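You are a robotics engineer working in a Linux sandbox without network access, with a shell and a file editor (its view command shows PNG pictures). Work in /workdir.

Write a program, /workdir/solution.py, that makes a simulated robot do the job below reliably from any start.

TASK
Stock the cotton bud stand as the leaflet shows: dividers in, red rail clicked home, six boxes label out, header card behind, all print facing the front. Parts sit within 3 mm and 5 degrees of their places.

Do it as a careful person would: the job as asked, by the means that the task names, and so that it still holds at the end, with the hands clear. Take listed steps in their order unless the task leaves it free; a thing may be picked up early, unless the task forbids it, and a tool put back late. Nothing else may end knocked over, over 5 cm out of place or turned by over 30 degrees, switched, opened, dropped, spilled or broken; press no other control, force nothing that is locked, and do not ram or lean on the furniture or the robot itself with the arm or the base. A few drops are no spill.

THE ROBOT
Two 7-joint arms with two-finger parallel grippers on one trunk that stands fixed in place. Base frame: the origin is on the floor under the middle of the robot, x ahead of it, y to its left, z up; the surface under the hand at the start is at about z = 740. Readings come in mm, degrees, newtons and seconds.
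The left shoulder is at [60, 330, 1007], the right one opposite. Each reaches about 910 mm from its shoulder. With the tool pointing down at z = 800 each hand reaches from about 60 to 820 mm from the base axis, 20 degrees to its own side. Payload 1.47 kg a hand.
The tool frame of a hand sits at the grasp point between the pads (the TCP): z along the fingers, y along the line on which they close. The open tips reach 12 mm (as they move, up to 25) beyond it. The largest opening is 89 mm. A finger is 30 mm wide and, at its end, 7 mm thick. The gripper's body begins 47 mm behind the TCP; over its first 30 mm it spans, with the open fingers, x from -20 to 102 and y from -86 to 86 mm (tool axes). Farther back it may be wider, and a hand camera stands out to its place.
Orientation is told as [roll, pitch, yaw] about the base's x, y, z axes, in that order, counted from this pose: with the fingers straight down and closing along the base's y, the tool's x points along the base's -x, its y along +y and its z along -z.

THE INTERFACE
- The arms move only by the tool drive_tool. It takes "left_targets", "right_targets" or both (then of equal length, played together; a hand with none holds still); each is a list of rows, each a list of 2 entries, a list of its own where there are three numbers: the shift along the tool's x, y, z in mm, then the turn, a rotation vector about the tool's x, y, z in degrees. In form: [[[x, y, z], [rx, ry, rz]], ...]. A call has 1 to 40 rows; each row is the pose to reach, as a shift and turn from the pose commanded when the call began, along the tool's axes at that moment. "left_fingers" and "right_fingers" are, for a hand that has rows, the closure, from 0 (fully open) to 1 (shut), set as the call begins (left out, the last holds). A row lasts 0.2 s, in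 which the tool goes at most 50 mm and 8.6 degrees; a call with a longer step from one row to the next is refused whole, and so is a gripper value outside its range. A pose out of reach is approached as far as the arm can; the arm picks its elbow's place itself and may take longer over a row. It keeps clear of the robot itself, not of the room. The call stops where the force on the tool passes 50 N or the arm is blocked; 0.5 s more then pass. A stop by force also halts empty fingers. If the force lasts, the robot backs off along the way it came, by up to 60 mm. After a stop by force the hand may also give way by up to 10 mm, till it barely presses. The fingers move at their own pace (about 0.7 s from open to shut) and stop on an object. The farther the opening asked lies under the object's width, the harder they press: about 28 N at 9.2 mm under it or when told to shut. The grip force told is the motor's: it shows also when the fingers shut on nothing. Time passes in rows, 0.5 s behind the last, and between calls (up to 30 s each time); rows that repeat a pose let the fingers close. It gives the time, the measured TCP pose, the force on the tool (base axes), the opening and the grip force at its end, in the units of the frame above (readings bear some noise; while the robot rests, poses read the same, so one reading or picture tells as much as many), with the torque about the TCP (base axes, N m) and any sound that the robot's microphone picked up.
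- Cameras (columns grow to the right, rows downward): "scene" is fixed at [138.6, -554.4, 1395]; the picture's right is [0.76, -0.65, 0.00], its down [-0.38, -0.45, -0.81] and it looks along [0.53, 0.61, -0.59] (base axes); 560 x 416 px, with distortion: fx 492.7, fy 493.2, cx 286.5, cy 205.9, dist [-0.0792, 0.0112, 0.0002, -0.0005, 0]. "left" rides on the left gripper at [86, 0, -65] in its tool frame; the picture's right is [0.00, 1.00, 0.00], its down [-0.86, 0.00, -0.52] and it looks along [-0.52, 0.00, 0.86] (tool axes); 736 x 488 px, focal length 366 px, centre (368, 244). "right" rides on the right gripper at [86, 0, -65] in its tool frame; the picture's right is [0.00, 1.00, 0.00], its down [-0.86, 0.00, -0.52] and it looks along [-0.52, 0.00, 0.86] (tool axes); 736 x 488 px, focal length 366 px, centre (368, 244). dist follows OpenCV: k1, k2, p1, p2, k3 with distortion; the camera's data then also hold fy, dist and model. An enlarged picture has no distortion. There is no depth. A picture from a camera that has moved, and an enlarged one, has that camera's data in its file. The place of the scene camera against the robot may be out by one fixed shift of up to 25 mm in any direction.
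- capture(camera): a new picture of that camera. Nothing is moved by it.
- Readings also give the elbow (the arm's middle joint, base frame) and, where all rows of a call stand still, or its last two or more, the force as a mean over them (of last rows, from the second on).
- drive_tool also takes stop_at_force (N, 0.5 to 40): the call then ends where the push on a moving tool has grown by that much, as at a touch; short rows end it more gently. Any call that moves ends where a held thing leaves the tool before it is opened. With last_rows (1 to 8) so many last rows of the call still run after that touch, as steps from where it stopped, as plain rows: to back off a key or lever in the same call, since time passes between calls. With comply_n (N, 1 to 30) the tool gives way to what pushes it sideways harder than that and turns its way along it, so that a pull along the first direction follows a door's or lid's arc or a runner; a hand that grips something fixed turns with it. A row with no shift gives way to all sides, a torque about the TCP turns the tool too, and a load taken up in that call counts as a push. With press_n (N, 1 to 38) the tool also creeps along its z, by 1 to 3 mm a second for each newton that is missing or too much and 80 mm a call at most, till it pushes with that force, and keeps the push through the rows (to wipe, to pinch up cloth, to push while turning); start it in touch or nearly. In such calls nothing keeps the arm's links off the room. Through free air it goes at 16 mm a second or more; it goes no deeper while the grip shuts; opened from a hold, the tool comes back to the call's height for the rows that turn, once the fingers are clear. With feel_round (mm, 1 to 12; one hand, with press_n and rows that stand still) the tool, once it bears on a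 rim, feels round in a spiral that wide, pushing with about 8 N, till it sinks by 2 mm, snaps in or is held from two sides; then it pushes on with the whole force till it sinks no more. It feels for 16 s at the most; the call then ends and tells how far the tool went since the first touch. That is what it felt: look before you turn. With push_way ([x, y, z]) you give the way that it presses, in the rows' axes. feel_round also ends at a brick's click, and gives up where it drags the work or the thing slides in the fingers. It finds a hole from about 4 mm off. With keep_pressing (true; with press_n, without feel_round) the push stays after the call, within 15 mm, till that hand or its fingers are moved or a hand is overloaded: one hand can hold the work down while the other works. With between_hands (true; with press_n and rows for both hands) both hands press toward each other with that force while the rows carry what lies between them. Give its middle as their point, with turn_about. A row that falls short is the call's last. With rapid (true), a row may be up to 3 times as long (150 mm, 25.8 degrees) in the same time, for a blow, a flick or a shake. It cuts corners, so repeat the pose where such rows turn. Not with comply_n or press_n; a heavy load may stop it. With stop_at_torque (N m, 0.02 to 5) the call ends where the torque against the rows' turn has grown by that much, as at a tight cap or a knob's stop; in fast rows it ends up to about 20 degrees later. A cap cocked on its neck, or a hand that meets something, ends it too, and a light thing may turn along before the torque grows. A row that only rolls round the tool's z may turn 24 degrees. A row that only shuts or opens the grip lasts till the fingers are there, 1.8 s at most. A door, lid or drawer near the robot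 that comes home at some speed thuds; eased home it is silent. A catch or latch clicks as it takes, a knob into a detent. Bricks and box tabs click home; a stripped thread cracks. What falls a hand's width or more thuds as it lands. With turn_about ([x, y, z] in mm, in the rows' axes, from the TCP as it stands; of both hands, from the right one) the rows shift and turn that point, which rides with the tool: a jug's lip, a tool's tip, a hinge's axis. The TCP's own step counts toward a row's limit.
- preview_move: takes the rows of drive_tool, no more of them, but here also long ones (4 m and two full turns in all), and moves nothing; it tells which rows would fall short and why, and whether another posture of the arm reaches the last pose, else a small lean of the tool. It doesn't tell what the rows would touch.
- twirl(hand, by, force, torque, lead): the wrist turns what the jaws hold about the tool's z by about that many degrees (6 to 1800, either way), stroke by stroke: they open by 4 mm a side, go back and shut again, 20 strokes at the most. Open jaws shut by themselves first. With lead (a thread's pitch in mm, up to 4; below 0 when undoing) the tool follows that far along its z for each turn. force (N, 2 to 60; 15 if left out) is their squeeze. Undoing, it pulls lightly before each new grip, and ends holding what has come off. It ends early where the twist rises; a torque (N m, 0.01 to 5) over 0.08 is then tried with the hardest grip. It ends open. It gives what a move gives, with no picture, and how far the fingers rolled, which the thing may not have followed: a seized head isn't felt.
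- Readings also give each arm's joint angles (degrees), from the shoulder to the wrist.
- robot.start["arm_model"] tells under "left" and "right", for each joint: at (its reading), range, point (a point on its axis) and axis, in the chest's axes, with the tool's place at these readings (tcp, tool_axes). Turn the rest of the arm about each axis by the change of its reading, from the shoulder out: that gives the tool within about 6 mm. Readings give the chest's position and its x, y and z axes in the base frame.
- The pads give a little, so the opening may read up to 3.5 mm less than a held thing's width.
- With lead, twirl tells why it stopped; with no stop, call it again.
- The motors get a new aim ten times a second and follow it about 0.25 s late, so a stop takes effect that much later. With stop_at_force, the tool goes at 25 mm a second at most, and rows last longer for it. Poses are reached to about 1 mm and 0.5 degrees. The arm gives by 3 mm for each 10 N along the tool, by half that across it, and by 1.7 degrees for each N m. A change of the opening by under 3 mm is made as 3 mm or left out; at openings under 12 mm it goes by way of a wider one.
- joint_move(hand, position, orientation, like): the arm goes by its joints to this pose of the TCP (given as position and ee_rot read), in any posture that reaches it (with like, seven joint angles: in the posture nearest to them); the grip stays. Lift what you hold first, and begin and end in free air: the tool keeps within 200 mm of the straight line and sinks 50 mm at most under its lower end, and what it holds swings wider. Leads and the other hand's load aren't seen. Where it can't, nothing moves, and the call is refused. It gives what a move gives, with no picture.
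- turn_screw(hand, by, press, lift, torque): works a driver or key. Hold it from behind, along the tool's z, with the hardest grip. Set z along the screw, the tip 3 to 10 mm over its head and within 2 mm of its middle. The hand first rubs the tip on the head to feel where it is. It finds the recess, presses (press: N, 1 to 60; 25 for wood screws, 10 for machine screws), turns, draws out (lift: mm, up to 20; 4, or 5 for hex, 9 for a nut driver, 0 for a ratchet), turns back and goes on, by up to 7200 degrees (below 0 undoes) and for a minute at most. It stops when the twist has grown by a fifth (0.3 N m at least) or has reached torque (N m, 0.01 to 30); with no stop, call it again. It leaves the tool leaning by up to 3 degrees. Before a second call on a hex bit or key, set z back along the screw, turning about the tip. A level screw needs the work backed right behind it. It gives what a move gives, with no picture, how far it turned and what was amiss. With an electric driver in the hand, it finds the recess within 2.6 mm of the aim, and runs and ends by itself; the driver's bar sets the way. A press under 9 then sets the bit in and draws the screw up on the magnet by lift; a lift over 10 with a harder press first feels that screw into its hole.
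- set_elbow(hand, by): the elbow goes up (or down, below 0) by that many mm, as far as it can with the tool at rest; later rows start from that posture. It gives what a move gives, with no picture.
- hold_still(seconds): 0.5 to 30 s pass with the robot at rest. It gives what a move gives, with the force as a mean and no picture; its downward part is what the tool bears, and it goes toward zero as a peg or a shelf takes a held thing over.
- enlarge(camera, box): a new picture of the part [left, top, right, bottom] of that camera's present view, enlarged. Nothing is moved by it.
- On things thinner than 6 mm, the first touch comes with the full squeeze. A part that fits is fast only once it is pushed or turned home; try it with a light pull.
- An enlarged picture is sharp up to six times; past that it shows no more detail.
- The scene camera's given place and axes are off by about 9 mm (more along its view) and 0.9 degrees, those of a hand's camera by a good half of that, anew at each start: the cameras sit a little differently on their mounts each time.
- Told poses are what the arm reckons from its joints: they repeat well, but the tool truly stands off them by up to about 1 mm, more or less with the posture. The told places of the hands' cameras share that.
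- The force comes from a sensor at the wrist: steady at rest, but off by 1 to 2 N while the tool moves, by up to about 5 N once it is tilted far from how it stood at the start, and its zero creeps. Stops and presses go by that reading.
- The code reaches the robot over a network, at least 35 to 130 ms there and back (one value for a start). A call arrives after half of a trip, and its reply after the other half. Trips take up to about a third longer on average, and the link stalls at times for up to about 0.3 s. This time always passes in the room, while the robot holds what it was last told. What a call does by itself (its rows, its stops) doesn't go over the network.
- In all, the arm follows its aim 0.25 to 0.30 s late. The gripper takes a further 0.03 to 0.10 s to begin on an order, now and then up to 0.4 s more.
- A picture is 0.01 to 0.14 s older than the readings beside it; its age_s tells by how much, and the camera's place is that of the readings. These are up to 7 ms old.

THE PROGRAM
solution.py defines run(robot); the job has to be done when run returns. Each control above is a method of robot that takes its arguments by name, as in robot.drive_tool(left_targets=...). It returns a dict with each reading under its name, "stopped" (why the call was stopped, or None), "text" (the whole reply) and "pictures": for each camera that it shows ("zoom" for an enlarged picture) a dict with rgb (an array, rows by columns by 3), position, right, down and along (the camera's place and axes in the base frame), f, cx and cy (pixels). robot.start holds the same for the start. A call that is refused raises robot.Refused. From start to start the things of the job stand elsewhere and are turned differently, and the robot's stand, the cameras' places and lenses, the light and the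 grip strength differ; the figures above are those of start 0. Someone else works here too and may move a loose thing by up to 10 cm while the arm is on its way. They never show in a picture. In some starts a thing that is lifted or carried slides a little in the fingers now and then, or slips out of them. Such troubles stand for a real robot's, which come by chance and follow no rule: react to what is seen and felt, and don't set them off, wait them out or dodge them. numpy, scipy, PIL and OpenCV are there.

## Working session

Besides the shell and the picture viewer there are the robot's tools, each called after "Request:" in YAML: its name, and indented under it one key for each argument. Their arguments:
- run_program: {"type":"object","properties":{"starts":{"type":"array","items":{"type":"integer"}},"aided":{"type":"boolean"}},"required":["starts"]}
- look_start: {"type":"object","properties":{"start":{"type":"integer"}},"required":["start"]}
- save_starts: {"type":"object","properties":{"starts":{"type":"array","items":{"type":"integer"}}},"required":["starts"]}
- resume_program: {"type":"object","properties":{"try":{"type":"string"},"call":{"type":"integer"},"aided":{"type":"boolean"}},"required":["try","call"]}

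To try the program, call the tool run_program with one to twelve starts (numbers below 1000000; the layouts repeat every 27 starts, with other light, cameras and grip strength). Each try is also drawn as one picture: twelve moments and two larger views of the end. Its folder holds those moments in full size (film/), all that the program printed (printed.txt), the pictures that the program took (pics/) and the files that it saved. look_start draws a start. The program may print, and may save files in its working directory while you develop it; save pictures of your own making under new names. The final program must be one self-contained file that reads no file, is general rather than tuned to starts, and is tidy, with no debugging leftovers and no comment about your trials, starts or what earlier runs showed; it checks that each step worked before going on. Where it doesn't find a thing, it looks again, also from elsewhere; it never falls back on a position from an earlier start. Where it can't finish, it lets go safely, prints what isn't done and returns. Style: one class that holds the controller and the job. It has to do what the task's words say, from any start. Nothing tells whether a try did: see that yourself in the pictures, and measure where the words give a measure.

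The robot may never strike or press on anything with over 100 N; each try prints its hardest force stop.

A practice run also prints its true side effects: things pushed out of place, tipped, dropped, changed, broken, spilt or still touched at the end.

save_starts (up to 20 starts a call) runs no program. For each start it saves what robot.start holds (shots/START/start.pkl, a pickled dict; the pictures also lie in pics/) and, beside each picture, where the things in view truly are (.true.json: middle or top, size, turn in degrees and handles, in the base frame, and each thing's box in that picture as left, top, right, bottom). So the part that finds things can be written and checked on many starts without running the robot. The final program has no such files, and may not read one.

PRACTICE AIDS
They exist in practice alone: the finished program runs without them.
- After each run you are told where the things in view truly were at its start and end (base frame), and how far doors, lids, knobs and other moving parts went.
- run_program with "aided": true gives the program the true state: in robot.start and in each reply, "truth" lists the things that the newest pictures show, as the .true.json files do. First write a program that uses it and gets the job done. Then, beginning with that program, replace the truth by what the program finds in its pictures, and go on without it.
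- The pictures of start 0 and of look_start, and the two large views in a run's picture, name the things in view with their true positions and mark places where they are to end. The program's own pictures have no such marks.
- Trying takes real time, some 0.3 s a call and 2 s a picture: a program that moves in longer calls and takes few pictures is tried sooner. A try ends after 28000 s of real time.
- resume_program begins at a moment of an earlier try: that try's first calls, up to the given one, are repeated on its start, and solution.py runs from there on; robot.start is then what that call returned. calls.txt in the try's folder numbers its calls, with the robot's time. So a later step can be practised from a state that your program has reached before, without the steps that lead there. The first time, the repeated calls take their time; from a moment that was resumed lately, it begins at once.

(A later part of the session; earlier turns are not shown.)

View /workdir/runs/070_start202/pics/519_zoom.png

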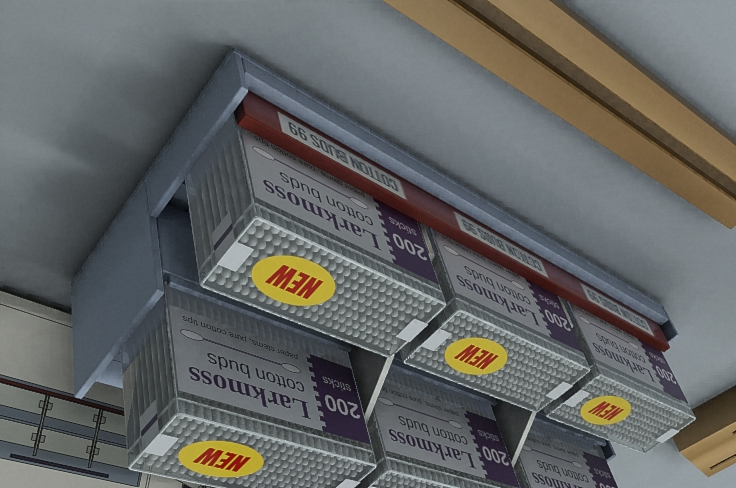

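```bash
cd /workdir && sed -n 1,520p solution.py
```

```text
"""Stocks the cotton bud stand: dividers, price rail, six boxes, header card.

Things are found by fitting models of their edges to the hand cameras' pictures; the stand serves
to calibrate those cameras. Grasps and paths are planned against a model of everything in view.
While one hand puts a part in, the other one watches it from the side.

Poses are 4 x 4 matrices in mm. A thing's own frame lies in the middle of its underside, with x
along its length, y toward its back and z up.
"""
import heapq
from contextlib import suppress
from functools import lru_cache
from itertools import chain, combinations, islice, permutations, product
from types import SimpleNamespace as Record

import cv2
import numpy as np
from scipy import ndimage
from scipy.spatial import ConvexHull, KDTree
from scipy.spatial.transform import Rotation

X, Y, Z = np.eye(3)
HANDS = ('left', 'right')
OTHER = {'left': 'right', 'right': 'left'}
SIDE = {'left': 1, 'right': -1}
TABLE = 740.0
TOOL_DOWN = np.diag([-1.0, 1.0, -1.0])
FULL_OPENING = 88.7
COLUMN, WRIST_REACH, UTMOST_REACH = 165.0, 641.0, 647.0

# Heights and ledges in the stand's frame.
LOW_FLOOR, HIGH_FLOOR, RIB = 18.0, 66.0, 6.0
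DIVIDER_SEAT, RAIL_SEAT, CARD_SEAT = 6.0, 6.0, 36.0
LANE = 115.0
GROOVE_Y, CARD_Y = -70.3, 71.3
REST_SLOT = 20.0
LIFT = {'divider': 32, 'rail': 20, 'box': 14, 'card': 32}
RUB = {'divider': 1.6, 'rail': 2.2, 'card': 3.0}

# How far a fit may move a camera (mm, degrees), or a thing that may lie anyhow.
FIXED, LOOSE = (1e-3, 1e-3), (1.0, 0.15)
FREE = np.full(6, 4.0)

# Ways in which the colour falls across an edge, from its inside to its outside.
GREY = np.array([1, 1, 1]) / 3
DARK = -GREY
YELLOW = np.array([0.4, 0.4, -0.8])
RED = np.array([0.8, -1.6, 0.8])
WOOD = np.array([0.9, 0.0, -0.9])
ANY = np.zeros(3)


def shift(x=0.0, y=0.0, z=0.0):
    return np.array([[1, 0, 0, x], [0, 1, 0, y], [0, 0, 1, z], [0, 0, 0, 1]], float)


def turn(axis, degrees, about=(0.0, 0.0, 0.0)):
    pose = shift()
    pose[:3, :3] = cv2.Rodrigues(np.radians(degrees) * np.asarray(axis, float))[0]
    pose[:3, 3] = about - pose[:3, :3] @ about
    return pose


def frame(x_axis, y_axis, z_axis, origin):
    return np.vstack([np.column_stack([x_axis, y_axis, z_axis, origin]), [0, 0, 0, 1]])


def inv(pose):
    return np.linalg.inv(pose)


def carry(pose, points):
    return (pose[:3, :3] @ np.transpose(points)).T + pose[:3, 3]


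def unit(vectors):
    return vectors / (np.linalg.norm(vectors, axis=-1, keepdims=True) + 1e-12)


def to_step(pose):
    """A pose as six numbers: its shift and its rotation vector in degrees."""
    return np.concatenate([pose[:3, 3], np.degrees(cv2.Rodrigues(pose[:3, :3])[0].ravel())])


def from_step(step):
    return shift(*step[:3]) @ turn(step[3:], 1.0)


def roll_pitch_yaw(tool):
    turned = tool[:3, :3] @ TOOL_DOWN
    yaw = np.degrees(np.arctan2(turned[1, 0], turned[0, 0]))
    rest = turn(Z, -yaw)[:3, :3] @ turned
    return np.r_[np.degrees(np.arctan2([-rest[1, 2], -rest[2, 0]], [rest[1, 1], rest[0, 0]])), yaw]


def gap(a, b):
    """How far two poses lie apart, in mm and in degrees."""
    step = to_step(inv(a) @ b)
    return np.linalg.norm(step[:3]), np.linalg.norm(step[3:])


def between(a, b, mm, degrees):
    """Poses on the straight way from a to b, the last one being b."""
    step = to_step(inv(a) @ b)
    count = int(max(np.linalg.norm(step[:3]) / mm, np.linalg.norm(step[3:]) / degrees)) + 1
    return [a @ from_step(step * k / count) for k in range(1, count + 1)]


def through(poses, mm, degrees):
    """Poses on straight ways from each of these to the next."""
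    return [pose for a, b in zip(poses, poses[1:]) for pose in between(a, b, mm, degrees)]


def levelled(pose):
    """The nearest pose that stands upright on the table."""
    return shift(*pose[:2, 3], TABLE) @ turn(Z, np.degrees(np.arctan2(pose[1, 0], pose[0, 0])))


def upright(pose):
    """The pose of a plate that no longer leans to either face."""
    return pose @ turn(X, -np.degrees(np.arctan2(pose[2, 1], pose[2, 2])))


def grounded(pose, model):
    """The pose raised or lowered till a shape just touches the table."""
    return shift(z=TABLE - carry(pose, model.corners)[:, 2].min()) @ pose


def moved(thing, move=np.eye(4), **changes):
    """A copy of a thing, or of any record with a pose."""
    return Record(**{**vars(thing), 'pose': move @ thing.pose, **changes})


def centre(thing):
    return carry(thing.pose, thing.model.middle)


def block(*values):
    """All points with one of these values on each axis."""
    return np.array(list(product(*values)), float)


def grid(span, step):
    steps = np.arange(-round(span / step), round(span / step) + 1) * step
    return block(steps, steps)


def bulk(bodies, spacing):
    """Convex bodies, given by their corners, as eight planes each and as points along their edges."""
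    solids, rims = [], []
    for corners in bodies:
        planes = ConvexHull(corners).equations
        planes = planes[np.unique(planes.round(3) + 0.0, axis=0, return_index=True)[1]]
        solids.append(np.resize(planes, (8, 4)))
        on = np.abs(corners @ planes[:, :3].T + planes[:, 3]) < 1e-3
        for (a, on_a), (b, on_b) in combinations(zip(corners, on), 2):
            if (on_a & on_b).sum() > 1:
                rims.append(np.linspace(a, b, int(np.linalg.norm(b - a) / spacing) + 2))
    return Record(solids=np.array(solids), rims=np.unique(np.vstack(rims).round(2), axis=0))


def joined(placed):
    """One bulk of several, each given with its pose."""
    return Record(solids=np.vstack([each.solids @ inv(pose) for each, pose in placed]),
                  rims=np.vstack([carry(pose, each.rims) for each, pose in placed]))


def solids_of(things):
    return np.vstack([np.zeros((0, 8, 4))] + [thing.model.solids @ inv(thing.pose) for thing in things])


def distance(points, solids):
    """How far each point at least lies from the nearest solid; below zero inside it."""
    planes = solids.transpose(1, 0, 2).reshape(-1, 4).astype(np.float32)
    heights = planes[:, :3] @ points.reshape(-1, 3).T.astype(np.float32) + planes[:, 3:]
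    return heights.reshape(8, len(solids), *points.shape[:-1]).max(0).min(0, initial=np.inf)


def clearance(mover, poses, around, enough=10.0):
    """How near a bulk comes to another one in these poses, where that is less than enough."""
    placed = np.vstack([carry(pose, mover.rims) for pose in poses])
    low, high = placed.min(0) - enough, placed.max(0) + enough
    normals = around.solids[..., :3]
    apart = (normals @ (low + high) - np.abs(normals) @ (high - low)) / 2 + around.solids[..., 3]
    solids = around.solids[(apart < 0).all(1)]
    rims = around.rims[((around.rims > low) & (around.rims < high)).all(1)]
    least = min(distance(placed, solids).min(), enough)
    if len(rims) and least > 0:
        least = min(least, distance(np.vstack([carry(inv(pose), rims) for pose in poses]), mover.solids).min())
    return least


def in_free_air(mover, pose, around, room, sag):
    """Whether a bulk has so much room all round, even if it hangs lower by sag."""
    return all(clearance(mover, [shift(z=-drop) @ pose], around, room) >= room for drop in {0, sag})


def hidden(points, eye, solids):
    """Which points a solid hides from the eye."""
    planes = solids.transpose(1, 0, 2).reshape(-1, 4)
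    start = (planes[:, :3] @ points.T + planes[:, 3:] + 0.3).astype(np.float32)
    rate = (planes[:, :3] @ eye + planes[:, 3] + 0.3).astype(np.float32)[:, None] - start
    crossing = -start / np.where(np.abs(rate) < 1e-6, 1e-6, rate)
    enters = np.where(rate < 0, crossing, 0).reshape(8, len(solids), len(points)).max(0)
    leaves = np.where(rate < 0, 1, crossing).reshape(8, len(solids), len(points)).min(0)
    return (np.maximum(enters, 0) < np.minimum(leaves, 1)).any(0)


def edge(a, b, outward, colour=GREY, sides=(ANY, ANY), ridge=False):
    """A line on a thing: a step in colour, or a ridge; sides are the normals of the faces that meet in it."""
    return Record(a=np.array(a, float), b=np.array(b, float), outward=outward, colour=colour,
                  sides=sides, ridge=ridge)


def imprint(points, beside, normal, colour):
    """Print on a face: at its points there is more of a colour than at those moved beside them."""
    return Record(points=np.vstack([points, points + beside]), normal=normal, colour=colour)


def shape(bodies, edges, spacing, prints=(), **more):
    """A kind of thing: its convex bodies, its print, and points along the edges that a picture shows."""
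    owners, points = [], []
    for line in edges:
        count = max(1, round(np.linalg.norm(line.b - line.a) / spacing))
        owners += [line] * count
        points += [line.a + (line.b - line.a) * (k + 0.5) / count for k in range(count)]
    columns = {name: np.array([getattr(line, name) for line in owners])
               for name in ('outward', 'colour', 'sides', 'ridge')}
    lines = np.unique([(e.a, e.b) for e in edges if np.linalg.norm(e.b - e.a) > 27], axis=0)
    return Record(corners=bodies[0], middle=bodies[0].mean(0), points=np.array(points), lines=lines,
                  along=unit(np.array([e.b - e.a for e in owners])), prints=prints,
                  **vars(bulk(bodies, 6)), **columns, **more)


def plate(outline, thickness, colour, spacing, ends=1, **more):
    """A shape that has this outline in x and z, given counterclockwise, all through its y.

    The edges at its two ends count so many times: they alone tell where a long shape lies along its x.
    """
    ring = np.array([[x, 0, z] for x, z in outline], float)
    normals = unit(np.cross(Y, np.roll(ring, -1, 0) - ring))
    half, edges = Y * thickness / 2, []
    for a, b, normal, before in zip(ring, np.roll(ring, -1, 0), normals, np.roll(normals, 1, 0)):
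        edges.append(edge(a - half, a + half, normal + before, colour, (normal, before)))
        for s in (1, -1):
            line = edge(a + s * half, b + s * half, normal + s * Y, colour, (normal, s * Y))
            edges += [line] * (ends if abs(normal[0]) > 0.9 else 1)
    return shape([np.vstack([ring - half, ring + half])], edges, spacing, thickness=thickness, **more)


def slab(length, thickness, height, colour, spacing, **more):
    outline = [(-length / 2, 0), (length / 2, 0), (length / 2, height), (-length / 2, height)]
    return plate(outline, thickness, colour, spacing, **more)


def stand_shape():
    low, high = LOW_FLOOR, HIGH_FLOOR
    bodies = [block((-174.5, 174.5), (-80.5, 80.5), (0, low)),
              block((-174.5, 174.5), (-1.4, 80.5), (0, high))]
    edges = [edge((-169, -73.9, low), (169, -73.9, low), Y),
             edge((-169, -80.5, low), (169, -80.5, low), -Y),
             edge((-99, 69.1, high), (99, 69.1, high), Y),
             edge((-99, 73.55, high), (99, 73.55, high), -Y),
             edge((-169, 80.5, high), (169, 80.5, high), Y)]
    for s in (1, -1):
        for x, outward in ((55.0 * s, s * X), (60.05 * s, -s * X)):
            edges += [edge((x, -65, low), (x, -22, low), outward),
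                      edge((x, -1.4, low + 3), (x, -1.4, high - 3), outward),
                      edge((x, 3, high), (x, 47, high), outward),
                      edge((x, 53, high), (x, 61, high), outward)]
        edges += [edge((56.5 * s, 62.3, high), (58.5 * s, 62.3, high), -Y),
                  edge((100.5 * s, 70.5, high), (100.5 * s, 72.2, high), -s * X)]
        for front, back, top in ((-80.5, -1.4, low + 14), (-1.4, 80.5, high + 14)):
            bodies.append(block((170.7 * s, 174.5 * s), (front, back), (0, top)))
            for x, outward in ((174.5 * s, s * X), (170.7 * s, -s * X)):
                edges.append(edge((x, front + 1, top), (x, back - 2, top), outward))
    for lane in (-LANE, 0, LANE):
        edges.append(edge((lane - 53, -66.65, low), (lane + 53, -66.65, low), -Y))
        for y, top in ((-18.75, low + RIB), (-0.15, high + RIB), (49.9, high + RIB)):
            for s in (1, -1):
                edges.append(edge((lane - 45, y + 1.3 * s, top), (lane + 45, y + 1.3 * s, top), s * Y))
    for y, top in ((-18.75, low + RIB), (-0.15, high + RIB), (49.9, high + RIB)):
        bodies.append(block((-170, 170), (y - 1.2, y + 1.2), (0, top)))
    return shape(bodies, edges, 6)


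def box_shape():
    """A box is clear; it is known by its lid's rim, sticker and tabs, and by its labels."""
    top, edges = 76.0, []
    for s in (1, -1):
        edges += [edge((-50, 21 * s, top), (50, 21 * s, top), s * Y, ridge=True),
                  edge((-50, 21.3 * s, 0.3), (50, 21.3 * s, 0.3), s * Y - Z, ANY),
                  edge((-36 - 14 * s, 21.5 * s, 63.5), (50, 21.5 * s, 63.5), Z),
                  edge((-36 - 14 * s, 21.5 * s, 15), (50, 21.5 * s, 15), -Z),
                  edge((45 * s, -6, top), (45 * s, 6, top), -s * X),
                  edge((53.5 * s, -6, 66.5), (53.5 * s, 6, 66.5), Z, DARK, ridge=True),
                  edge((53.5 * s, -6, 57.5), (53.5 * s, 6, 57.5), -Z),
                  edge((53.5 * s, -19, 0), (53.5 * s, 19, 0), s * X - Z, ANY)]
        for t in (1, -1):
            edges += [edge((53 * s, 9 * t, top), (53 * s, 19 * t, top), s * X, ridge=True),
                      edge((46 * s, 7 * t, top), (51 * s, 7 * t, top), t * Y),
                      edge((53.3 * s, 21.3 * t, 20), (53.3 * s, 21.3 * t, 62), s * X + t * Y, ANY, (s * X, t * Y))]
    for y, left, right, low, high in ((-21.5, -52, -24, 15, 63.5), (21.5, -43.6, -12.3, 29.4, 46.3)):
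        edges += [edge((left + 2, y, z), (right - 2, y, z), way * Z, DARK) for z, way in ((low, -1), (high, 1))]
        edges += [edge((x, y, low + 2), (x, y, high - 2), way * X, DARK) for x, way in ((left, -1), (right, 1))]
    angles = np.linspace(0, 2 * np.pi, 41)
    oval = np.column_stack([20 + 20.05 * np.cos(angles), 13.05 * np.sin(angles), 0 * angles + top])
    edges += [edge(a, b, unit(np.cross(b - a, Z)), YELLOW) for a, b in zip(oval, oval[1:])]
    prints = [imprint(block(np.arange(8, 33, 3), np.arange(-8, 9, 4), [top]), -40 * X, Z, YELLOW),
              imprint(block(np.arange(-48, -27, 3), [-21.5], np.arange(19, 61, 4)), 76 * X, -Y, DARK),
              imprint(block(np.arange(-41, -14, 2), [21.5], np.arange(32, 45, 4)), 56 * X, Y, DARK)]
    return shape([block((-53.5, 53.5), (-21.5, 21.5), (0, top))], edges, 3.5, prints, thickness=43.0)


def leaflet_shape():
    corners = np.array([(-210, -96.5, 0), (210, -96.5, 0), (210, 38, 265), (-210, 38, 265)], float)
    edges = [edge(a, b, unit(a + b - 2 * corners.mean(0)))
             for a, b in zip(corners, np.roll(corners, -1, 0))]
    return shape([np.vstack([corners, corners[:2] * (1, -1, 1)])], edges, 12)


SHAPES = {
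    'stand': stand_shape(),
    'box': box_shape(),
    'leaflet': leaflet_shape(),
    'divider': plate([(-63.5, 0), (63.5, 0), (63.5, 105), (10, 105), (-63.5, 50)], 4, ANY, 4),
    'rail': slab(338, 6, 32, RED, 6, ends=3, prints=[
        imprint(block(x + np.arange(-32, 33, 4), [-3], (20, 23, 26)), -15 * Z, -Y, GREY) for x in (-112, 0, 112)]),
    'card': slab(200, 4, 190, DARK, 7, prints=[
        imprint(block(np.arange(-70, 71, 2), [-2], (157, 160, 163)), -130 * Z, -Y, GREY)]),
    'divider rest': slab(150, 50, 30, WOOD, 6),
    'rail rest': slab(360, 40, 14, WOOD, 10),
    'card rest': slab(220, 75, 30, WOOD, 8),
}
BODY_CORNERS = np.vstack([block((-22, 22), (-52, 52), [-47]), [(110, 0, -58)]])
FOREARM = bulk([block((-55, 405), (-55, 55), (-55, 55))], 25)


def stocked(parts):
    """The shape of the stand with parts in it, each given by its shape and its pose in the stand."""
    placed = [(SHAPES['stand'], np.eye(4))] + parts
    whole = {**vars(SHAPES['stand']), **vars(joined(placed))}
    whole['points'] = np.vstack([carry(pose, each.points) for each, pose in placed])
    for name in ('outward', 'along', 'sides'):
        whole[name] = np.concatenate([getattr(each, name) @ pose[:3, :3].T for each, pose in placed])
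    for name in ('colour', 'ridge'):
        whole[name] = np.concatenate([getattr(each, name) for each, _ in placed])
    return Record(**whole)


def fingertip(opening):
    """How far the tips reach beyond the TCP."""
    return np.sqrt(55.0 ** 2 - (opening / 2 - 8.5) ** 2) - 30


@lru_cache(None)
def gripper(opening, stub=0):
    """The hand's bulk in the tool frame, fingers first, without the last stub mm of their tips."""
    pad, tip = opening / 2, fingertip(opening)
    swing = np.arcsin((pad - 8.5) / 55) + np.radians(26.5)
    knuckle = 35 + 56 * np.sin(swing), 56 * np.cos(swing) - 91
    fingers = []
    for half, profile in (
            (15, [(pad, tip - stub), (pad + 7, tip - stub), (pad + 7, tip - 8), (pad, tip - 8)]),
            (15, [(pad, tip - 8), (pad + 14, tip - 8), (pad + 14, tip - 42), (pad, tip - 42)]),
            (15, [(pad, tip - 42), (pad + 14, tip - 42), (pad + 33, tip - 57), (pad + 33, tip - 66),
                  (pad, tip - 66)]),
            (7, [(pad + 33, tip - 57), knuckle, (50, -95), (pad, tip - 66)])):
        for s in (1, -1):
            fingers.append(np.array([(x, y * s, z) for x in (-half, half) for y, z in profile]))
    body = [np.vstack([block((-22, 22), (-52, 52), [-47]), block((-38, 38), (-52, 52), (-95, -160))]),
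            np.vstack([block((70, 110), (-15, 15), (-58, -102)), block([35], (-15, 15), (-112, -138))]),
            block((-58, -35), (-25, 25), (-82, -122)),
            block((-42, 42), (-42, 42), (-160, -280))]
    return bulk(fingers + body, 16)


def withdrawn(kind, grasp, spare):
    """The step back along the fingers that takes all of their width off a part, with so many mm to spare."""
    own = carry(inv(grasp.tool), SHAPES[kind].rims)
    overlap = fingertip(grasp.width) - own[np.abs(own[:, 0]) < 19, 2].min(initial=np.inf)
    return shift(z=-max(overlap, grasp.depth) - spare)


@lru_cache(None)
def grasps(kind, anyhow=False):
    """Ways to pinch a part: the tool's pose in the part's frame, the width held, and a cost.

    The fingers take the faces and come from above. Anyhow, they come from all sides, and they may
    also take the upper and the lower edge; the divider's edges only near its low end.
    """
    model, found = SHAPES[kind], []
    middle, size = model.rims.mean(0) * (1, 0, 1), np.ptp(model.corners, axis=0).max()
    rims = bulk([model.corners], 1).rims
    pad = block(np.arange(-13.5, 14, 3), [0], np.arange(-37, 0, 2))
    tilts = np.array([8, 15, 22, 30, 40, 50, 60, 65, 70, 75, 80, 90])
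    tilts = np.arange(0, 360, 15) if anyhow else np.r_[0, tilts, -tilts]
    edgewise = turn(Y, -18.4 * (kind == 'divider')) @ turn(X, 90)
    for closing, tilt, across in product([np.eye(4), edgewise][:1 + anyhow], tilts, range(-12, 13, 1 + anyhow)):
        axes = closing @ turn(Y, tilt) @ frame(*TOOL_DOWN, 0 * X)
        ray = middle + across * size / 24 * axes[:3, 0] + np.outer(np.arange(-220, 220, 0.25), axes[:3, 2])
        inside = ray[distance(ray, model.solids) <= 0]
        depths = (10, 12, 15, 18, 26, 34, 42) + (model.thickness - 0.5,) * (closing is edgewise)
        for entry, depth in product(inside[:1], depths):
            tips = shift(*entry) @ axes @ shift(z=depth)
            touched = pad[distance(carry(tips, pad), model.solids) <= 0]
            own = carry(inv(tips), rims)
            held = own[(np.abs(own[:, 0]) < 15) & (own[:, 2] < 0), 1]
            if len(touched) < (20 if closing is edgewise else 28) or not len(held) or np.ptp(held) > 80:
                continue
            width = round(np.ptp(held))
            lever = np.linalg.norm((carry(tips, touched.mean(0)) - middle) * (1, anyhow, anyhow))
            cost = lever / np.sqrt(touched.var(0).sum()) / 4 + 45 / len(touched) + 20 / depth
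            for spin in (0, 180):
                tool = tips @ shift(0, (held.max() + held.min()) / 2, -fingertip(width)) @ turn(Z, spin)
                found.append(Record(tool=tool, depth=depth, width=width, cost=cost))
    return found


class Stocker:
    """Drives both arms, keeps a model of the table, and does the job."""

    def __init__(self, robot):
        self.robot, self.state = robot, robot.start
        self.troubles = RuntimeError, ValueError, robot.Refused
        chest = frame(*np.array(self.state['chest axes']), self.state['chest position'])
        self.arms, self.mount = {}, {}
        for hand in HANDS:
            model, picture = self.state['arm_model'][hand], self.state['pictures'][hand]
            self.arms[hand] = Record(
                at=np.radians(model['at']), limits=np.radians(model['range']) + np.radians([7, -7]),
                points=carry(chest, model['point']), axes=unit(model['axis'] @ chest[:3, :3].T),
                tool=chest @ frame(*np.array(model['tool_axes']), model['tcp']))
            camera = frame(picture['right'], picture['down'], picture['along'], picture['position'])
            self.mount[hand] = inv(self.tool(hand)) @ from_step(to_step(camera))
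        self.aimed = {hand: self.tool(hand) for hand in HANDS}
        self.white, self.things, self.calibrated, self.failed, self.staged = {}, {}, [], [], []
        self.fences = [block((280, 1200), (-1200, 1200), (TABLE, TABLE + 210)),
                       block((800, 1200), (-1200, 1200), (TABLE, TABLE + 280))]
        self.slots = self.places()
        self.held, self.surveyed, self.inspected, self.setbacks, self.stuck = None, False, False, 0, 0

    # ---- The robot ----

    def tool(self, hand):
        turned = Rotation.from_euler('xyz', self.state[hand + '_ee_rot'], degrees=True).as_matrix()
        return frame(*(turned @ TOOL_DOWN).T, self.state[hand + '_position'])

    def joints(self, hand):
        return np.radians(self.state[hand + '_joint angles'])

    def opening(self, hand):
        return int(np.clip(round(self.state[hand + '_grip_width']), 0, 88))

    def force(self, hand):
        return np.array(self.state[hand + '_wrist_force'])

    def holds(self, hand):
        return self.held is not None and self.held.hand == hand

    def call(self, control, goals=None, **arguments):
        """Uses a control, notes what each hand was last told, and notices when the held part is gone."""
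        self.state = getattr(self.robot, control)(**arguments)
        for hand, goal in (goals or {}).items():
            mm, degrees = gap(self.tool(hand), goal)
            short = (mm > 3 or degrees > 2) and np.linalg.norm(self.force(hand)) < 4
            self.aimed[hand] = self.tool(hand) if short or self.state['stopped'] else goal
        if self.held:
            hand, part, grasp = self.held.hand, self.held.part, self.held.grasp
            part.pose = self.tool(hand) @ inv(grasp.tool)
            if self.state[hand + '_grip_force'] < 4 or self.state[hand + '_grip_width'] < grasp.width * 0.6:
                self.lay(part, grounded(part.pose, part.model))
                self.held, self.failed, part.lost = None, [], True
                raise RuntimeError(f'the {part.name} slipped out of the fingers')

    def settle(self, seconds=0.5):
        self.call('hold_still', seconds=seconds)

    def play(self, hand, way, touch=None, opening=None, **more):
        """Goes through poses, one a row; tells whether it got to the last one unstopped."""
        if touch:
            more['stop_at_force'] = touch
        if opening is not None:
            more[hand + '_fingers'] = float(np.clip(1 - opening / FULL_OPENING, 0, 1))
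        for first in range(0, len(way), 40):
            poses = way[first:first + 40]
            rows = [to_step(inv(self.aimed[hand]) @ pose).reshape(2, 3).tolist() for pose in poses]
            self.call('drive_tool', {hand: poses[-1]}, **{hand + '_targets': rows}, **more)
            if self.aimed[hand] is not poses[-1]:
                return False
        return True

    def drive(self, hand, goal, pace=25.0, touch=None, opening=None):
        """Goes straight to a pose, at pace mm a row; tells whether it got there unstopped."""
        return self.play(hand, between(self.aimed[hand], goal, pace, min(pace / 2, 7.0)), touch, opening)

    def glide(self, hand, way, touch=None, opening=None):
        """Goes through poses in free air; where it does not get through, it goes back the way it came."""
        start = self.aimed[hand]
        if not (self.play(hand, way, touch, opening) and self.is_at(hand, way[-1])):
            done = np.argmin([sum(gap(self.tool(hand), pose)) for pose in way])
            self.play(hand, through([self.aimed[hand]] + way[:done][::-1] + [start], 25, 7), touch=15)
            raise RuntimeError(f'the {hand} hand did not get through')

    def move(self, hand, goal, pace=25.0, touch=None, opening=None):
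        """Goes straight to a pose through free air."""
        self.glide(hand, between(self.aimed[hand], goal, pace, min(pace / 2, 7.0)), touch, opening)

    def is_at(self, hand, goal):
        mm, degrees = gap(self.tool(hand), goal)
        return mm < 5 and degrees < 2.5

    def trim(self, hand, goal, point):
        """Makes up for what the arm has missed of a pose, as it shows at a point of the tool frame."""
        for _ in range(4):
            miss = carry(goal, point) - carry(self.tool(hand), point)
            if np.linalg.norm(miss[:2]) < 0.12:
                break
            self.drive(hand, shift(*miss[:2]) @ self.aimed[hand])
```

```bash
cd /workdir && sed -n 1130,1600p solution.py
```

```text
            part.pose = part.pose @ turn(X, -np.degrees(np.arctan2(aside, high)))
            part.slack = part.slack * (1, 0, 1, 1, 1, 0) + (0, 0.2, 0, 0, 0, 0.1)
        if parts:
            self.fit(group, views, (3, 2, 2))
            for part in parts:
                part.slack = part.slack * (1, 0, 1, 1, 1, 0) + (0, 10, 0, 0, 0, 5)
        return group

    def calibrate(self, hand, views):
        """Corrects where a camera sits on its hand, from views of the stand; tells if that worked."""
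        stand = self.thing('stand', levelled(self.things['stand'].pose))
        stand.slack[2] = 0.3
        hints = [self.scan([stand], [view], stand.pose, grid(28, 2), np.arange(-4, 4.1), 2)[0][1]
                 for view in views]
        correction = self.fit([stand], views, (10, 8, 6, 5, 4, 3, 2, 2), hints=hints)[0].common
        if stand.score < 0.8:
            return False
        self.things['stand'] = stand
        self.mount[hand] = self.mount[hand] @ correction
        return True

    def overview(self):
        """Views of the whole table from both hands, from other places after each setback."""
        views = []
        for hand, (ahead, aside, back) in product(HANDS, ((650, 190, (150, -60)), (640, 450, (80, 50)))):
            target = np.array([ahead, aside * SIDE[hand], TABLE])
            eye = target + (-back[0] - 70 * (self.setbacks % 3), (60 * (self.setbacks % 2) - back[1]) * SIDE[hand], 500)
            views.append(self.look(hand, target, eye))
        return views

    def find_stand(self, views):
        """Finds the stand, in each camera's views apart, as the cameras do not agree yet."""
        found = []
        for own in ([view for view in views if view.hand == hand] for hand in HANDS):
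            for stand, in self.search([self.thing('stand')], own, ((500, 860), (-200, 300)),
                                      np.arange(-125, -54, 2.5), tries=3):
                self.fit([stand], own, (7, 5, 3, 2, 2), [(5, 1)] * len(own))
                found += [stand] * bool(stand.score > 0.8)
        if not found:
            raise RuntimeError('the stand is not to be seen')
        self.things['stand'] = max(found, key=lambda stand: (stand.score - 0.7) * stand.count)

    def calibrate_hands(self):
        middle = carry(self.things['stand'].pose, (0, 0, 40))
        for hand in HANDS:
            places = (-110, (-110, 60, 260)), (-35, (-40, -20, 290)), (35, (-160, 120, 230)), (110, (-80, 20, 270))
            if hand not in self.calibrated:
                views = [self.look(hand, middle, middle + np.multiply(eye, (1, SIDE[hand], 1)), spin)
                         for spin, eye in places]
                if not self.calibrate(hand, views):
                    raise RuntimeError(f'the {hand} camera does not show the stand well')
                self.calibrated.append(hand)
                self.watch(hand)

    def watch(self, hand):
        """Puts a hand beside the stand, out of the other one's way, with the stand in its view."""
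        middle = carry(self.things['stand'].pose, (0, 0, 50))
        back, aside, up = ((230, 330, 310), (290, 290, 270), (170, 350, 350))[self.setbacks // 2 % 3]
        self.aim(hand, middle, middle + (-back, aside * SIDE[hand], up), 180)
        if self.opening(hand) < 80 and not self.holds(hand):
            self.fingers(hand, FULL_OPENING)

    def find_parts(self, views):
        """Finds the leaflet, the rests and the parts."""
        def best(group, area, yaws, mark=None, tries=12, least=0.7):
            found = self.search(group, views, area, yaws, mark, tries)
            if not found or found[0][-1].score < least:
                raise RuntimeError(f'the {group[-1].name} is not to be seen')
            self.things.update({thing.name: thing for thing in self.seat(found[0], views)})

        area, (x, y) = ((360, 960), (-560, 740)), self.things['stand'].pose[:2, 3]
        best([self.thing('leaflet')], ((x + 150, x + 350), (y - 130, y + 170)), np.arange(-110, -69, 4), None, 4, 0.45)
        boxes = []
        for box, in self.search([self.thing('box', shift(-20))], views, area, np.arange(0, 360, 12), (76, 4), 30):
            apart = distance(centre(box), solids_of(boxes + [self.things['stand']])) > 15
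            if box.score > 0.65 and box.count > 150 and apart:
                boxes.append(moved(box, name=f'box {len(boxes) + 1}'))
        if len(boxes) < 6:
            raise RuntimeError('not all boxes are to be seen')
        self.things.update({box.name: box for box in boxes[:6]})
        for kind, name, pose, yaws, mark, least in (
                ('rail', 'rail', shift(z=5), np.arange(-180, 0, 2), (20, 8), 0.7),
                ('card', 'card', shift(0, REST_SLOT, 6), np.arange(0, 360, 4), (30, 35), 0.7),
                ('divider', 'right divider', shift(z=6), np.arange(0, 360, 5), (30, 15), 0.4)):
            group = [self.thing(kind + ' rest'), self.thing(kind, pose, name, kind + ' rest')]
            best(group, area, yaws, mark, least=least)
            self.things[name].pose = self.right_way_round(self.things[name], views, 1.0)
        slot = self.things['card rest'].pose @ shift(0, -REST_SLOT, 6)
        self.orient('left', self.thing('divider', slot, 'left divider', 'card rest'), views)
        self.orient('right', self.things['right divider'], views)

    def either_way(self, divider, views):
        """Copies of a divider, fitted as it is and turned end for end; the one that shows better comes first."""
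        copies = [self.refine([moved(divider, pose=divider.pose @ turn(Z, yaw))], views, 3, 1)[0] for yaw in (0, 180)]
        return sorted(copies, key=lambda copy: -copy.score)

    def orient(self, hand, divider, views):
        """Notes which end of a divider is the high one; where the views leave a doubt, it looks at its face."""
        inward = divider.pose[:3, 1] * np.sign(divider.pose[1, 1]) * -SIDE[hand]
        for aside in (0, 180, 260):
            if aside:
                self.watch(OTHER[hand])
                views = views + [self.look(hand, centre(divider), centre(divider) + aside * inward + 330 * Z, 180)]
            better, worse = self.either_way(divider, views)
            if better.score > max(0.7, worse.score + 0.15):
                self.things[divider.name] = better
                return
        raise RuntimeError(f'the {divider.name} is not to be seen')

    def take_stock(self):
        self.things = {}
        views = self.overview()
        self.find_stand(views)
        self.calibrate_hands()
        for view in views:
            view.camera = view.tool @ self.mount[view.hand]
        self.find_parts(views)
        left, right = self.things['card rest'].pose[1, 3] + 140, self.things['divider rest'].pose[1, 3] - 75
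        if not all(right < centre(thing)[1] < left for thing in self.things.values()):
            raise RuntimeError('something of a neighbouring display was taken for a part')
        self.fences = [block((280, 1200), (left, 1200), (TABLE, TABLE + 140)),
                       block((280, 1200), (-1200, right), (TABLE, TABLE + 110))]
        self.surveyed = True

    # ---- Planning a grasp for both ends of a trip ----

    @staticmethod
    def places():
        """The places in the stand, in the leaflet's order, each with the ways that lead into it.

        A way lists the part's poses in the stand's frame, from above the place to where it is let
        go; at its mouth, the part's lead is about to enter. Long plates enter with a corner first.
        Leaning forward on the way leaves the fingers room behind a box, and spares the arm some reach.
        """
        def slot(kind, place, ways, lead=0 * X):
            return Record(kind=kind, place=place, ways=ways, lead=lead, part=None, sits=None)

        def way(place, steps, mouth, lead=0 * X):
            poses = [shift(x, y, z - place[2, 3]) @ place @ turn(Y, -tilt, lead) for x, y, z, tilt in steps]
            return [Record(poses=poses, mouth=mouth, cost=0)]

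        slots = []
        for x in (LANE / 2, -LANE / 2):
            place = shift(x, -1.6, DIVIDER_SEAT) @ turn(Z, 90)
            steps = [(0, y, z, 0) for y, z in ((-3.5, HIGH_FLOOR + 28), (-3.5, HIGH_FLOOR + 3), (-3.5, LOW_FLOOR - 3),
                                               (0, LOW_FLOOR - 3), (0, DIVIDER_SEAT))]
            slots.append(slot('divider', place, way(place, steps, 1), 30 * X))
        place, lead = shift(0, GROOVE_Y, RAIL_SEAT), -169 * X
        steps = ((4.5, -6, LOW_FLOOR + 26, 3.6), (4.5, -6, LOW_FLOOR + 3, 3.6), (4.5, 0, LOW_FLOOR + 3, 3.6),
                 (4.5, 0, LOW_FLOOR - 4, 3.6), (-3, 0, LOW_FLOOR - 4, 3.6), (-2.8, 0, LOW_FLOOR - 6, 0),
                 (-2.6, 0, RAIL_SEAT + 1, 0))
        slots.append(slot('rail', place, way(place, steps, 2, lead), lead))
        for front, back, floor, wall, over in ((1.15, 48.6, HIGH_FLOOR, RIB, DIVIDER_SEAT + 108),
                                               (GROOVE_Y + 3, -20.05, LOW_FLOOR, RAIL_SEAT + 32 - LOW_FLOOR, 98)):
            for x in (0, -LANE - 0.1, LANE + 0.1):
                ways = []
                for lean in (0, 3, 6, 8, 10, 12, 16, 20, 24):
                    overhang = wall * np.tan(np.radians(lean))
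                    play = max((back - front - 43 - overhang) / 2, 0.9)
                    steps = [(play, over + 20), (play, over)]
                    if overhang > 2.5:
                        steps += [(play, floor + 2), (-1, floor + 2)]
                    poses = [shift(x, front + overhang + y, z) @ turn(X, lean) @ shift(y=21.5)
                             for y, z in steps + [(steps[-1][0], floor)]]
                    if overhang < 4:
                        ways.append(Record(poses=poses, mouth=1, cost=(lean + 2 * overhang) / 7))
                slots.append(slot('box', shift(x, (front + back) / 2, floor), ways))
        place, lead = shift(0, CARD_Y, CARD_SEAT), -100 * X
        steps = ((4, 0, HIGH_FLOOR + 95, 2), (4, 0, HIGH_FLOOR + 3, 2), (4, 0, HIGH_FLOOR - 4, 2),
                 (-1.5, 0, HIGH_FLOOR - 4, 2), (-1.5, 0, HIGH_FLOOR - 5, 0), (0, 0, CARD_SEAT, 0))
        ways = way(place, steps, 1, lead)
        ways[0].poses[0] = ways[0].poses[0] @ turn(X, 12)
        ways[0].poses[-1] = ways[0].poses[-1] @ turn(X, 0.6, 15 * Z)
        return slots + [slot('card', place, ways, lead)]

    def ways_into(self, slot, stand=None):
        stand = self.things['stand'].pose if stand is None else stand
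        return [Record(**dict(vars(way), poses=[stand @ pose for pose in way.poses])) for way in slot.ways]

    def spots(self, part):
        """Ways to set a part down on free table near the stand: a box upright or on one end, a plate leaning low."""
        stand, taken, ways = self.things['stand'].pose, [], []
        stances = {(0, 0): 0, (0, 90): 5, (0, -90): 5} if part.kind == 'box' else {
            (lean, tilt): 4 - abs(lean) / 20 for lean in (-80, -50, 0, 50, 80) for tilt in (0, 90, 180, 270)}
        around = joined([(thing.model, thing.pose) for thing in self.things.values() if thing is not part]
                        + [(bulk(self.fences, 1e4), np.eye(4))])
        places = block(np.arange(360, 700, 20), np.arange(-400, 540, 20), [TABLE])
        room = distance(places + 8 * Z, around.solids)
        costs = (np.linalg.norm(places - centre(part), axis=1) / 300 + np.abs(places - stand[:3, 3])[:, 1] / 200
                 + places[:, 0] / 300 - np.minimum(room, 110) / 30)
        for i in np.argsort(costs):
            if room[i] > 45 and len(taken) < 4 and all(np.linalg.norm(places[i] - other) > 90 for other in taken):
                taken.append(places[i])
                for yaw, ((lean, tilt), price) in product(np.arange(-180, 180, 30), stances.items()):
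                    pose = frame(*levelled(stand)[:3, :3].T, places[i]) @ turn(Z, yaw) @ turn(X, lean) @ turn(Y, tilt)
                    pose = grounded(pose @ shift(*-part.model.middle), part.model)
                    if clearance(part.model, [pose], around, 25) >= 22:
                        ways.append(Record(poses=[shift(z=22) @ pose, pose], mouth=0,
                                           cost=costs[i] - costs.min() + (price or abs(yaw) / 60)))
        return ways

    def approaches(self, part, anyhow):
        """The poses in which the fingers meet a part and lift it, clear of the stand if it is in there.

        Anyhow, they may meet a far box askew, as if it leaned toward the robot.
        """
        found, rise, stand = [], LIFT[part.kind], joined([(SHAPES['stand'], self.things['stand'].pose)])
        while part.astray and rise < 70 and clearance(part.model, [shift(z=rise) @ part.pose], stand) < 0:
            rise += 10
        for lean in (0, 5, -5, 10, -10, 15, -15, 20, -20) if anyhow and part.kind == 'box' and not part.astray else [0]:
            pose = (part.pose if part.astray else upright(part.pose)) @ turn(X, lean, 60 * Z)
            found.append(Record(poses=[pose, shift(z=rise) @ pose], lean=lean, cost=abs(lean) / 5))
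        return found

    def effort(self, hand, way, tools, reach=WRIST_REACH):
        """What a way costs with each of these grasps; infinite where the arm cannot get there from above."""
        tools = np.array([pose @ tools for pose in way.poses])
        stretch = self.stretch(hand, tools).max(0)
        nearest = self.off_column(hand, tools[..., :3, 3] - 247 * tools[..., :3, 2]).min(0)
        lowest = (tools[..., 2, :3] @ BODY_CORNERS.T + tools[..., 2, 3:]).min((0, -1))
        tilt = np.degrees(np.arccos(np.clip(-tools[-1, ..., 2, 2], -1, 1)))
        cost = (way.cost + tilt / 40 + np.maximum(tilt - 50, 0) / 25 + np.maximum(stretch - 620, 0) / 25
                + np.maximum(stretch - 633, 0) / 6 + 2 * self.failures(hand, tools[0]))
        return np.where((stretch < reach) & (nearest > COLUMN + 20) & (tilt < 92) & (lowest > TABLE), cost, np.inf)

    def plan_take(self, hand, thing, grasp, ways, around, budget=np.inf, room=3.0):
        """The cheapest free way to close the fingers on a part with this grasp, or None.

        A grasp by the very tips is for a plate that lies flat; they then go down to what it lies on.
        """
        own, stub = joined([(thing.model, thing.pose)]), 5 * (grasp.depth < 6)
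        for way in ways:
            cost = float(self.effort(hand, way, grasp.tool, UTMOST_REACH))
            tool, lifted = (pose @ grasp.tool for pose in way.poses)
            if cost >= budget or clearance(gripper(grasp.width, stub), [tool], around) < room:
                continue
            for spare in (22, 32, 45, 14, 10) if thing.kind == 'box' else (20, 14, 10, 7):
                opening = min(grasp.width + spare, 88)
                mover, before = gripper(opening, stub), tool @ withdrawn(thing.kind, grasp, 20)
                deepest = tool @ shift(z=(fingertip(grasp.width) - fingertip(opening)) * (stub > 0))
                entry = between(before, deepest, 10, 5)[::-1]
                if (clearance(gripper(opening), [tool], own) >= min(4, spare / 2.5)
                        and clearance(mover, entry[:1], around) >= room
                        and clearance(mover, entry + [before, lifted], around) >= room):
                    return Record(way=way, tools=[before, tool, lifted], opening=opening,
                                  cost=cost + (spare < 20) * 0.4 + (spare < 10) * 2)
        return None

    def puts(self, hand, kind, grasp, ways, around, budget=np.inf, room=3.0, tries=16):
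        """Free ways to bring a part so held to its place, the cheapest first."""
        costs = [float(self.effort(hand, way, grasp.tool, UTMOST_REACH)) for way in ways]
        for i in np.argsort(costs)[:tries]:
            if costs[i] >= budget:
                break
            tools = [pose @ grasp.tool for pose in ways[i].poses]
            if clearance(gripper(grasp.width), tools[::-1], around) < room + 0.5:
                continue
            away = tools[-1] @ withdrawn(kind, grasp, 12)
            wanted = 14 + int(150 * abs(tools[-1][2, 1])) * (kind == 'box')
            for spare in (wanted, 22, 14, 10, 7) if kind == 'box' else (14, 10):
                opening = min(grasp.width + min(spare, wanted), 88)
                if clearance(gripper(opening), between(away, tools[-1], 12, 5), around) >= room - 0.5:
                    yield Record(way=ways[i], tools=tools + [away], opening=opening, cost=costs[i] + (spare < 10) * 0.3)
                    break

    def reachable(self, hand, moves, around):
        """The first of these moves that the arm gets through, with its posture; or None."""
        for move in moves:
            move.posture = self.posture_for(hand, move.tools, around)
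            if move.posture is not None:
                return move
        return None

    def way_for(self, hand, kind, grasp, ways, around, room):
        return self.reachable(hand, self.puts(hand, kind, grasp, ways, around, room=room, tries=120), around)

    def connects(self, hand, part, grasp, take, put, around):
        """Whether there is a route from where a part is lifted to where it is put, and to a part astray at all."""
        bulk_ = joined([(gripper(grasp.width), np.eye(4)), (part.model, inv(grasp.tool))])
        lifted = Record(hand=hand, pose=take.tools[-1], joints=self.follow(hand, take.posture, take.tools, around),
                        loaded=True, bulk=bulk_)
        pose, joints = self.home(hand)
        empty = Record(hand=hand, pose=pose, joints=joints, loaded=False, bulk=gripper(take.opening))
        return self.route(lifted, put.tools[0], put.posture, around) and (
            not part.astray or self.route(empty, take.tools[0], take.posture, self.obstacles(hand, arm=False)))

    def plan(self, hand, part, ways, budget=12.0, anyhow=False, routed=True):
        """The cheapest grasp with which a hand can take a part and bring it along one of the ways, or None."""
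        options, around, best = grasps(part.kind, anyhow), self.obstacles(hand, part.name, arm=False), None
        tools = np.array([grasp.tool for grasp in options])
        approaches = self.approaches(part, anyhow)
        taking = np.min([self.effort(hand, way, tools) for way in approaches], axis=0)
        putting = np.full(len(options), np.inf)
        near = taking < budget
        for way in ways:
            putting[near] = np.minimum(putting[near], self.effort(hand, way, tools[near]))
        prices = np.array([grasp.cost for grasp in options])
        least = prices + taking + putting
        refusals = 0
        for i in np.argsort(least):
            if least[i] >= budget or refusals > 50:
                break
            grasp = options[i]
            take = self.plan_take(hand, part, grasp, approaches, around, budget - prices[i] - putting[i])
            puts = take and self.puts(hand, part.kind, grasp, ways, around, budget - prices[i] - take.cost)
            first = puts and next(puts, None)
            if not first:
                continue
            put = self.reachable(hand, [take], around) and self.reachable(hand, chain([first], islice(puts, 5)), around)
            if not put:
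                refusals += 1
                continue
            spin = abs(take.posture[6]) + abs(put.posture[6]) + abs(take.posture[6] - put.posture[6])
            cost = prices[i] + take.cost + put.cost + spin / 30
            if cost < budget:
                if routed and not self.connects(hand, part, grasp, take, put, around):
                    refusals += 7
                    continue
                best = Record(hand=hand, part=part, grasp=grasp, take=take, put=put, anyhow=anyhow, cost=cost)
                budget = cost - 0.1
        return best

    def hands_for(self, part):
        """The hands that may go for a part, the nearer one first; none reaches far over to the other one's side."""
        aside = (centre(part) - self.things['stand'].pose[:3, 3])[1]
        return [hand for hand in HANDS[::1 if aside > 0 else -1] if SIDE[hand] * aside > -130]

    def choose(self, parts, ways, budget=12.0, anyhow=False):
        """The cheapest plan for any of these parts."""
        best = None
        for part in parts:
            for hand in self.hands_for(part):
                best = self.plan(hand, part, ways, best.cost if best else budget, anyhow) or best
        return best

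    # ---- Taking and putting ----

    def grab(self, plan):
        """Goes to a part, makes sure of where it and its neighbours are, and closes the fingers on it.

        A plate seen edge on may hardly show; at every other try it is enough that its rest does.
        """
        hand, part, grasp = plan.hand, plan.part, plan.grasp
        (self.go_home if part.astray else self.watch)(OTHER[hand])
        self.prepare(hand, plan.take.opening)
        self.travel(hand, plan.take.tools[0], plan.take.posture)
        self.settle()
        views = [self.picture(hand)]
        copies = self.refine(self.group(part), views)
        rest_shows = self.setbacks % 2 and any(copy.name == part.rest and copy.score > 0.7 for copy in copies)
        if copies[0].score < (0.42 if part.rest else 0.55) and not rest_shows:
            part.lost = True
            raise RuntimeError(f'the {part.name} is not where it was')
        self.believe(copies, part)
        for other in self.things.values():
            if other.kind == 'box' and other is not part and self.setbacks < 3:
                copy = moved(other)
                self.fit([copy], views, (4, 2, 2))
                if copy.count > 90 and copy.score < 0.3:
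                    other.lost = True
                    raise RuntimeError(f'the {other.name} is not where it was')
        around = self.obstacles(hand, part.name)
        take = self.plan_take(hand, part, grasp, self.approaches(part, plan.anyhow), around, room=1.0)
        if take is None:
            self.failed.append((hand, plan.take.tools[1]))
            raise RuntimeError(f'the way to the {part.name} is not free')
        self.move(hand, take.tools[0], pace=8, opening=take.opening)
        self.pinch(hand, part, grasp, take)
        return take

    def believe(self, copies, part):
        """Takes over what a look at a part has shown; of the parts beside it, only a clear change."""
        for copy in copies:
            thing = self.things[copy.name]
            beside = thing.rest and thing is not part
            if copy.score > 0.55 and (not beside or np.linalg.norm(centre(copy) - centre(thing)) > 5):
                thing.pose = copy.pose

    def pinch(self, hand, part, grasp, take):
        """Goes in from before a part and closes the fingers on it; comes back out where that fails."""
        before, tool = take.tools[:2]
        if grasp.depth < 6:
            longer = fingertip(grasp.width) - fingertip(take.opening)
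            there = (self.drive(hand, tool @ shift(z=-8), pace=4, touch=4)
                     and not self.drive(hand, tool @ shift(z=longer + 4), pace=0.6, touch=3))
            there = there and carry(inv(tool), self.tool(hand)[:3, 3])[2] > longer - 2
            self.drive(hand, self.aimed[hand] @ shift(z=-longer - 0.5), pace=2)
        else:
            there = self.drive(hand, tool, pace=4, touch=4)
        if there and self.close_on(hand, part, grasp, take.way.lean):
            return
        self.failed.append((hand, tool))
        self.fingers(hand, take.opening)
        self.drive(hand, before, pace=6, touch=8)
        raise RuntimeError(f'the fingers did not close on the {part.name}')

    def close_on(self, hand, part, grasp, lean=0):
        """Closes the fingers, gently on a box; tells whether they hold the part.

        A box that is met askew may stay so or come straight; the width held tells which.
        """
        skews = np.radians(np.linspace(0, abs(lean), 6))
        widths = grasp.width * (np.cos(skews) + 1 / np.cos(skews)) / 2 + grasp.depth * np.tan(skews)
        for opening in grasp.width - np.array([4, 4, 7.5]) if part.kind == 'box' else (0, 0):
            self.fingers(hand, opening)
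            if self.state[hand + '_grip_force'] > 11:
                break
        width = self.state[hand + '_grip_width']
        wedge = part.kind == 'divider' and grasp.width > 4
        if not max(2, grasp.width - 3 - 8 * wedge) < width < widths[-1] + 3 + 3 * wedge:
            return False
        skew = turn(X, np.sign(lean) * np.degrees(np.interp(width, widths, skews)), 60 * Z)
        self.held = Record(hand=hand, part=part, askew=bool(lean),
                           grasp=Record(**dict(vars(grasp), tool=skew @ grasp.tool)))
        return True

    def lift(self, plan):
        """Takes a part and lifts it straight up, well clear of where it stood if there is room for that."""
        hand, lifted = plan.hand, self.grab(plan).tools[2]
        plan.part.before, plan.part.rest = moved(plan.part), None
        self.move(hand, lifted, pace=5, touch=15 if plan.part.astray else None)
        higher = between(lifted, shift(z=28) @ lifted, 7, 5)
        if (self.stretch(hand, higher).max() < WRIST_REACH
                and clearance(self.traveller(hand).bulk, higher, self.obstacles(hand)) > 3):
            self.drive(hand, higher[-1], pace=10)

    def let_go(self, held, opening):
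        if self.held is held:
            self.held = None
        self.fingers(held.hand, opening)
        self.aimed[held.hand] = self.tool(held.hand)
        self.drive(held.hand, self.aimed[held.hand] @ withdrawn(held.part.kind, held.grasp, 12), pace=5)

    def way_for_held(self, ways):
        """How the part, as it is held now, can go along one of these ways; or None."""
        held = self.held
        return self.way_for(held.hand, held.part.kind, held.grasp, ways, self.obstacles(held.hand, arm=False), 1)

    def set_down(self, put=None):
        """Sets the held part down on the table, as planned if it is still held so."""
        hand, part = self.held.hand, self.held.part
        put = (put and self.way_for_held([put.way])) or self.way_for_held(self.spots(part))
        if put is None:
            raise RuntimeError(f'there is no room to set the {part.name} down')
        self.travel(hand, put.tools[0], put.posture)
        self.drive(hand, shift(z=-6) @ put.tools[1], pace=2, touch=4)
        self.lay(part, put.way.poses[-1])
        self.let_go(self.held, put.opening)

    def abandon(self):
        """Sets the held part down on free table or, failing that, by feel right under the hand."""
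        held = self.held
        with suppress(*self.troubles):
            self.set_down()
        if self.held:
            self.drive(held.hand, shift(z=-500) @ self.aimed[held.hand], pace=5, touch=4)
            self.lay(held.part, held.part.pose)
            held.part.lost = True
            self.let_go(held, min(held.grasp.width + 14, 88))

    def card_in_rest(self):
        own = carry(inv(self.things['card rest'].pose), centre(self.things['card']))
        return abs(own[0]) < 65 and abs(own[1] - REST_SLOT) < 10 and own[2] > 90

    def card_views(self):
        self.settle()
        card = self.things['card']
        return [self.picture('left'), self.picture('right', carry(card.pose, card.model.corners))]

    def steer(self, pose):
        """Brings the held card to a pose in its rest; again if it gives way in the fingers, higher if it catches."""
```

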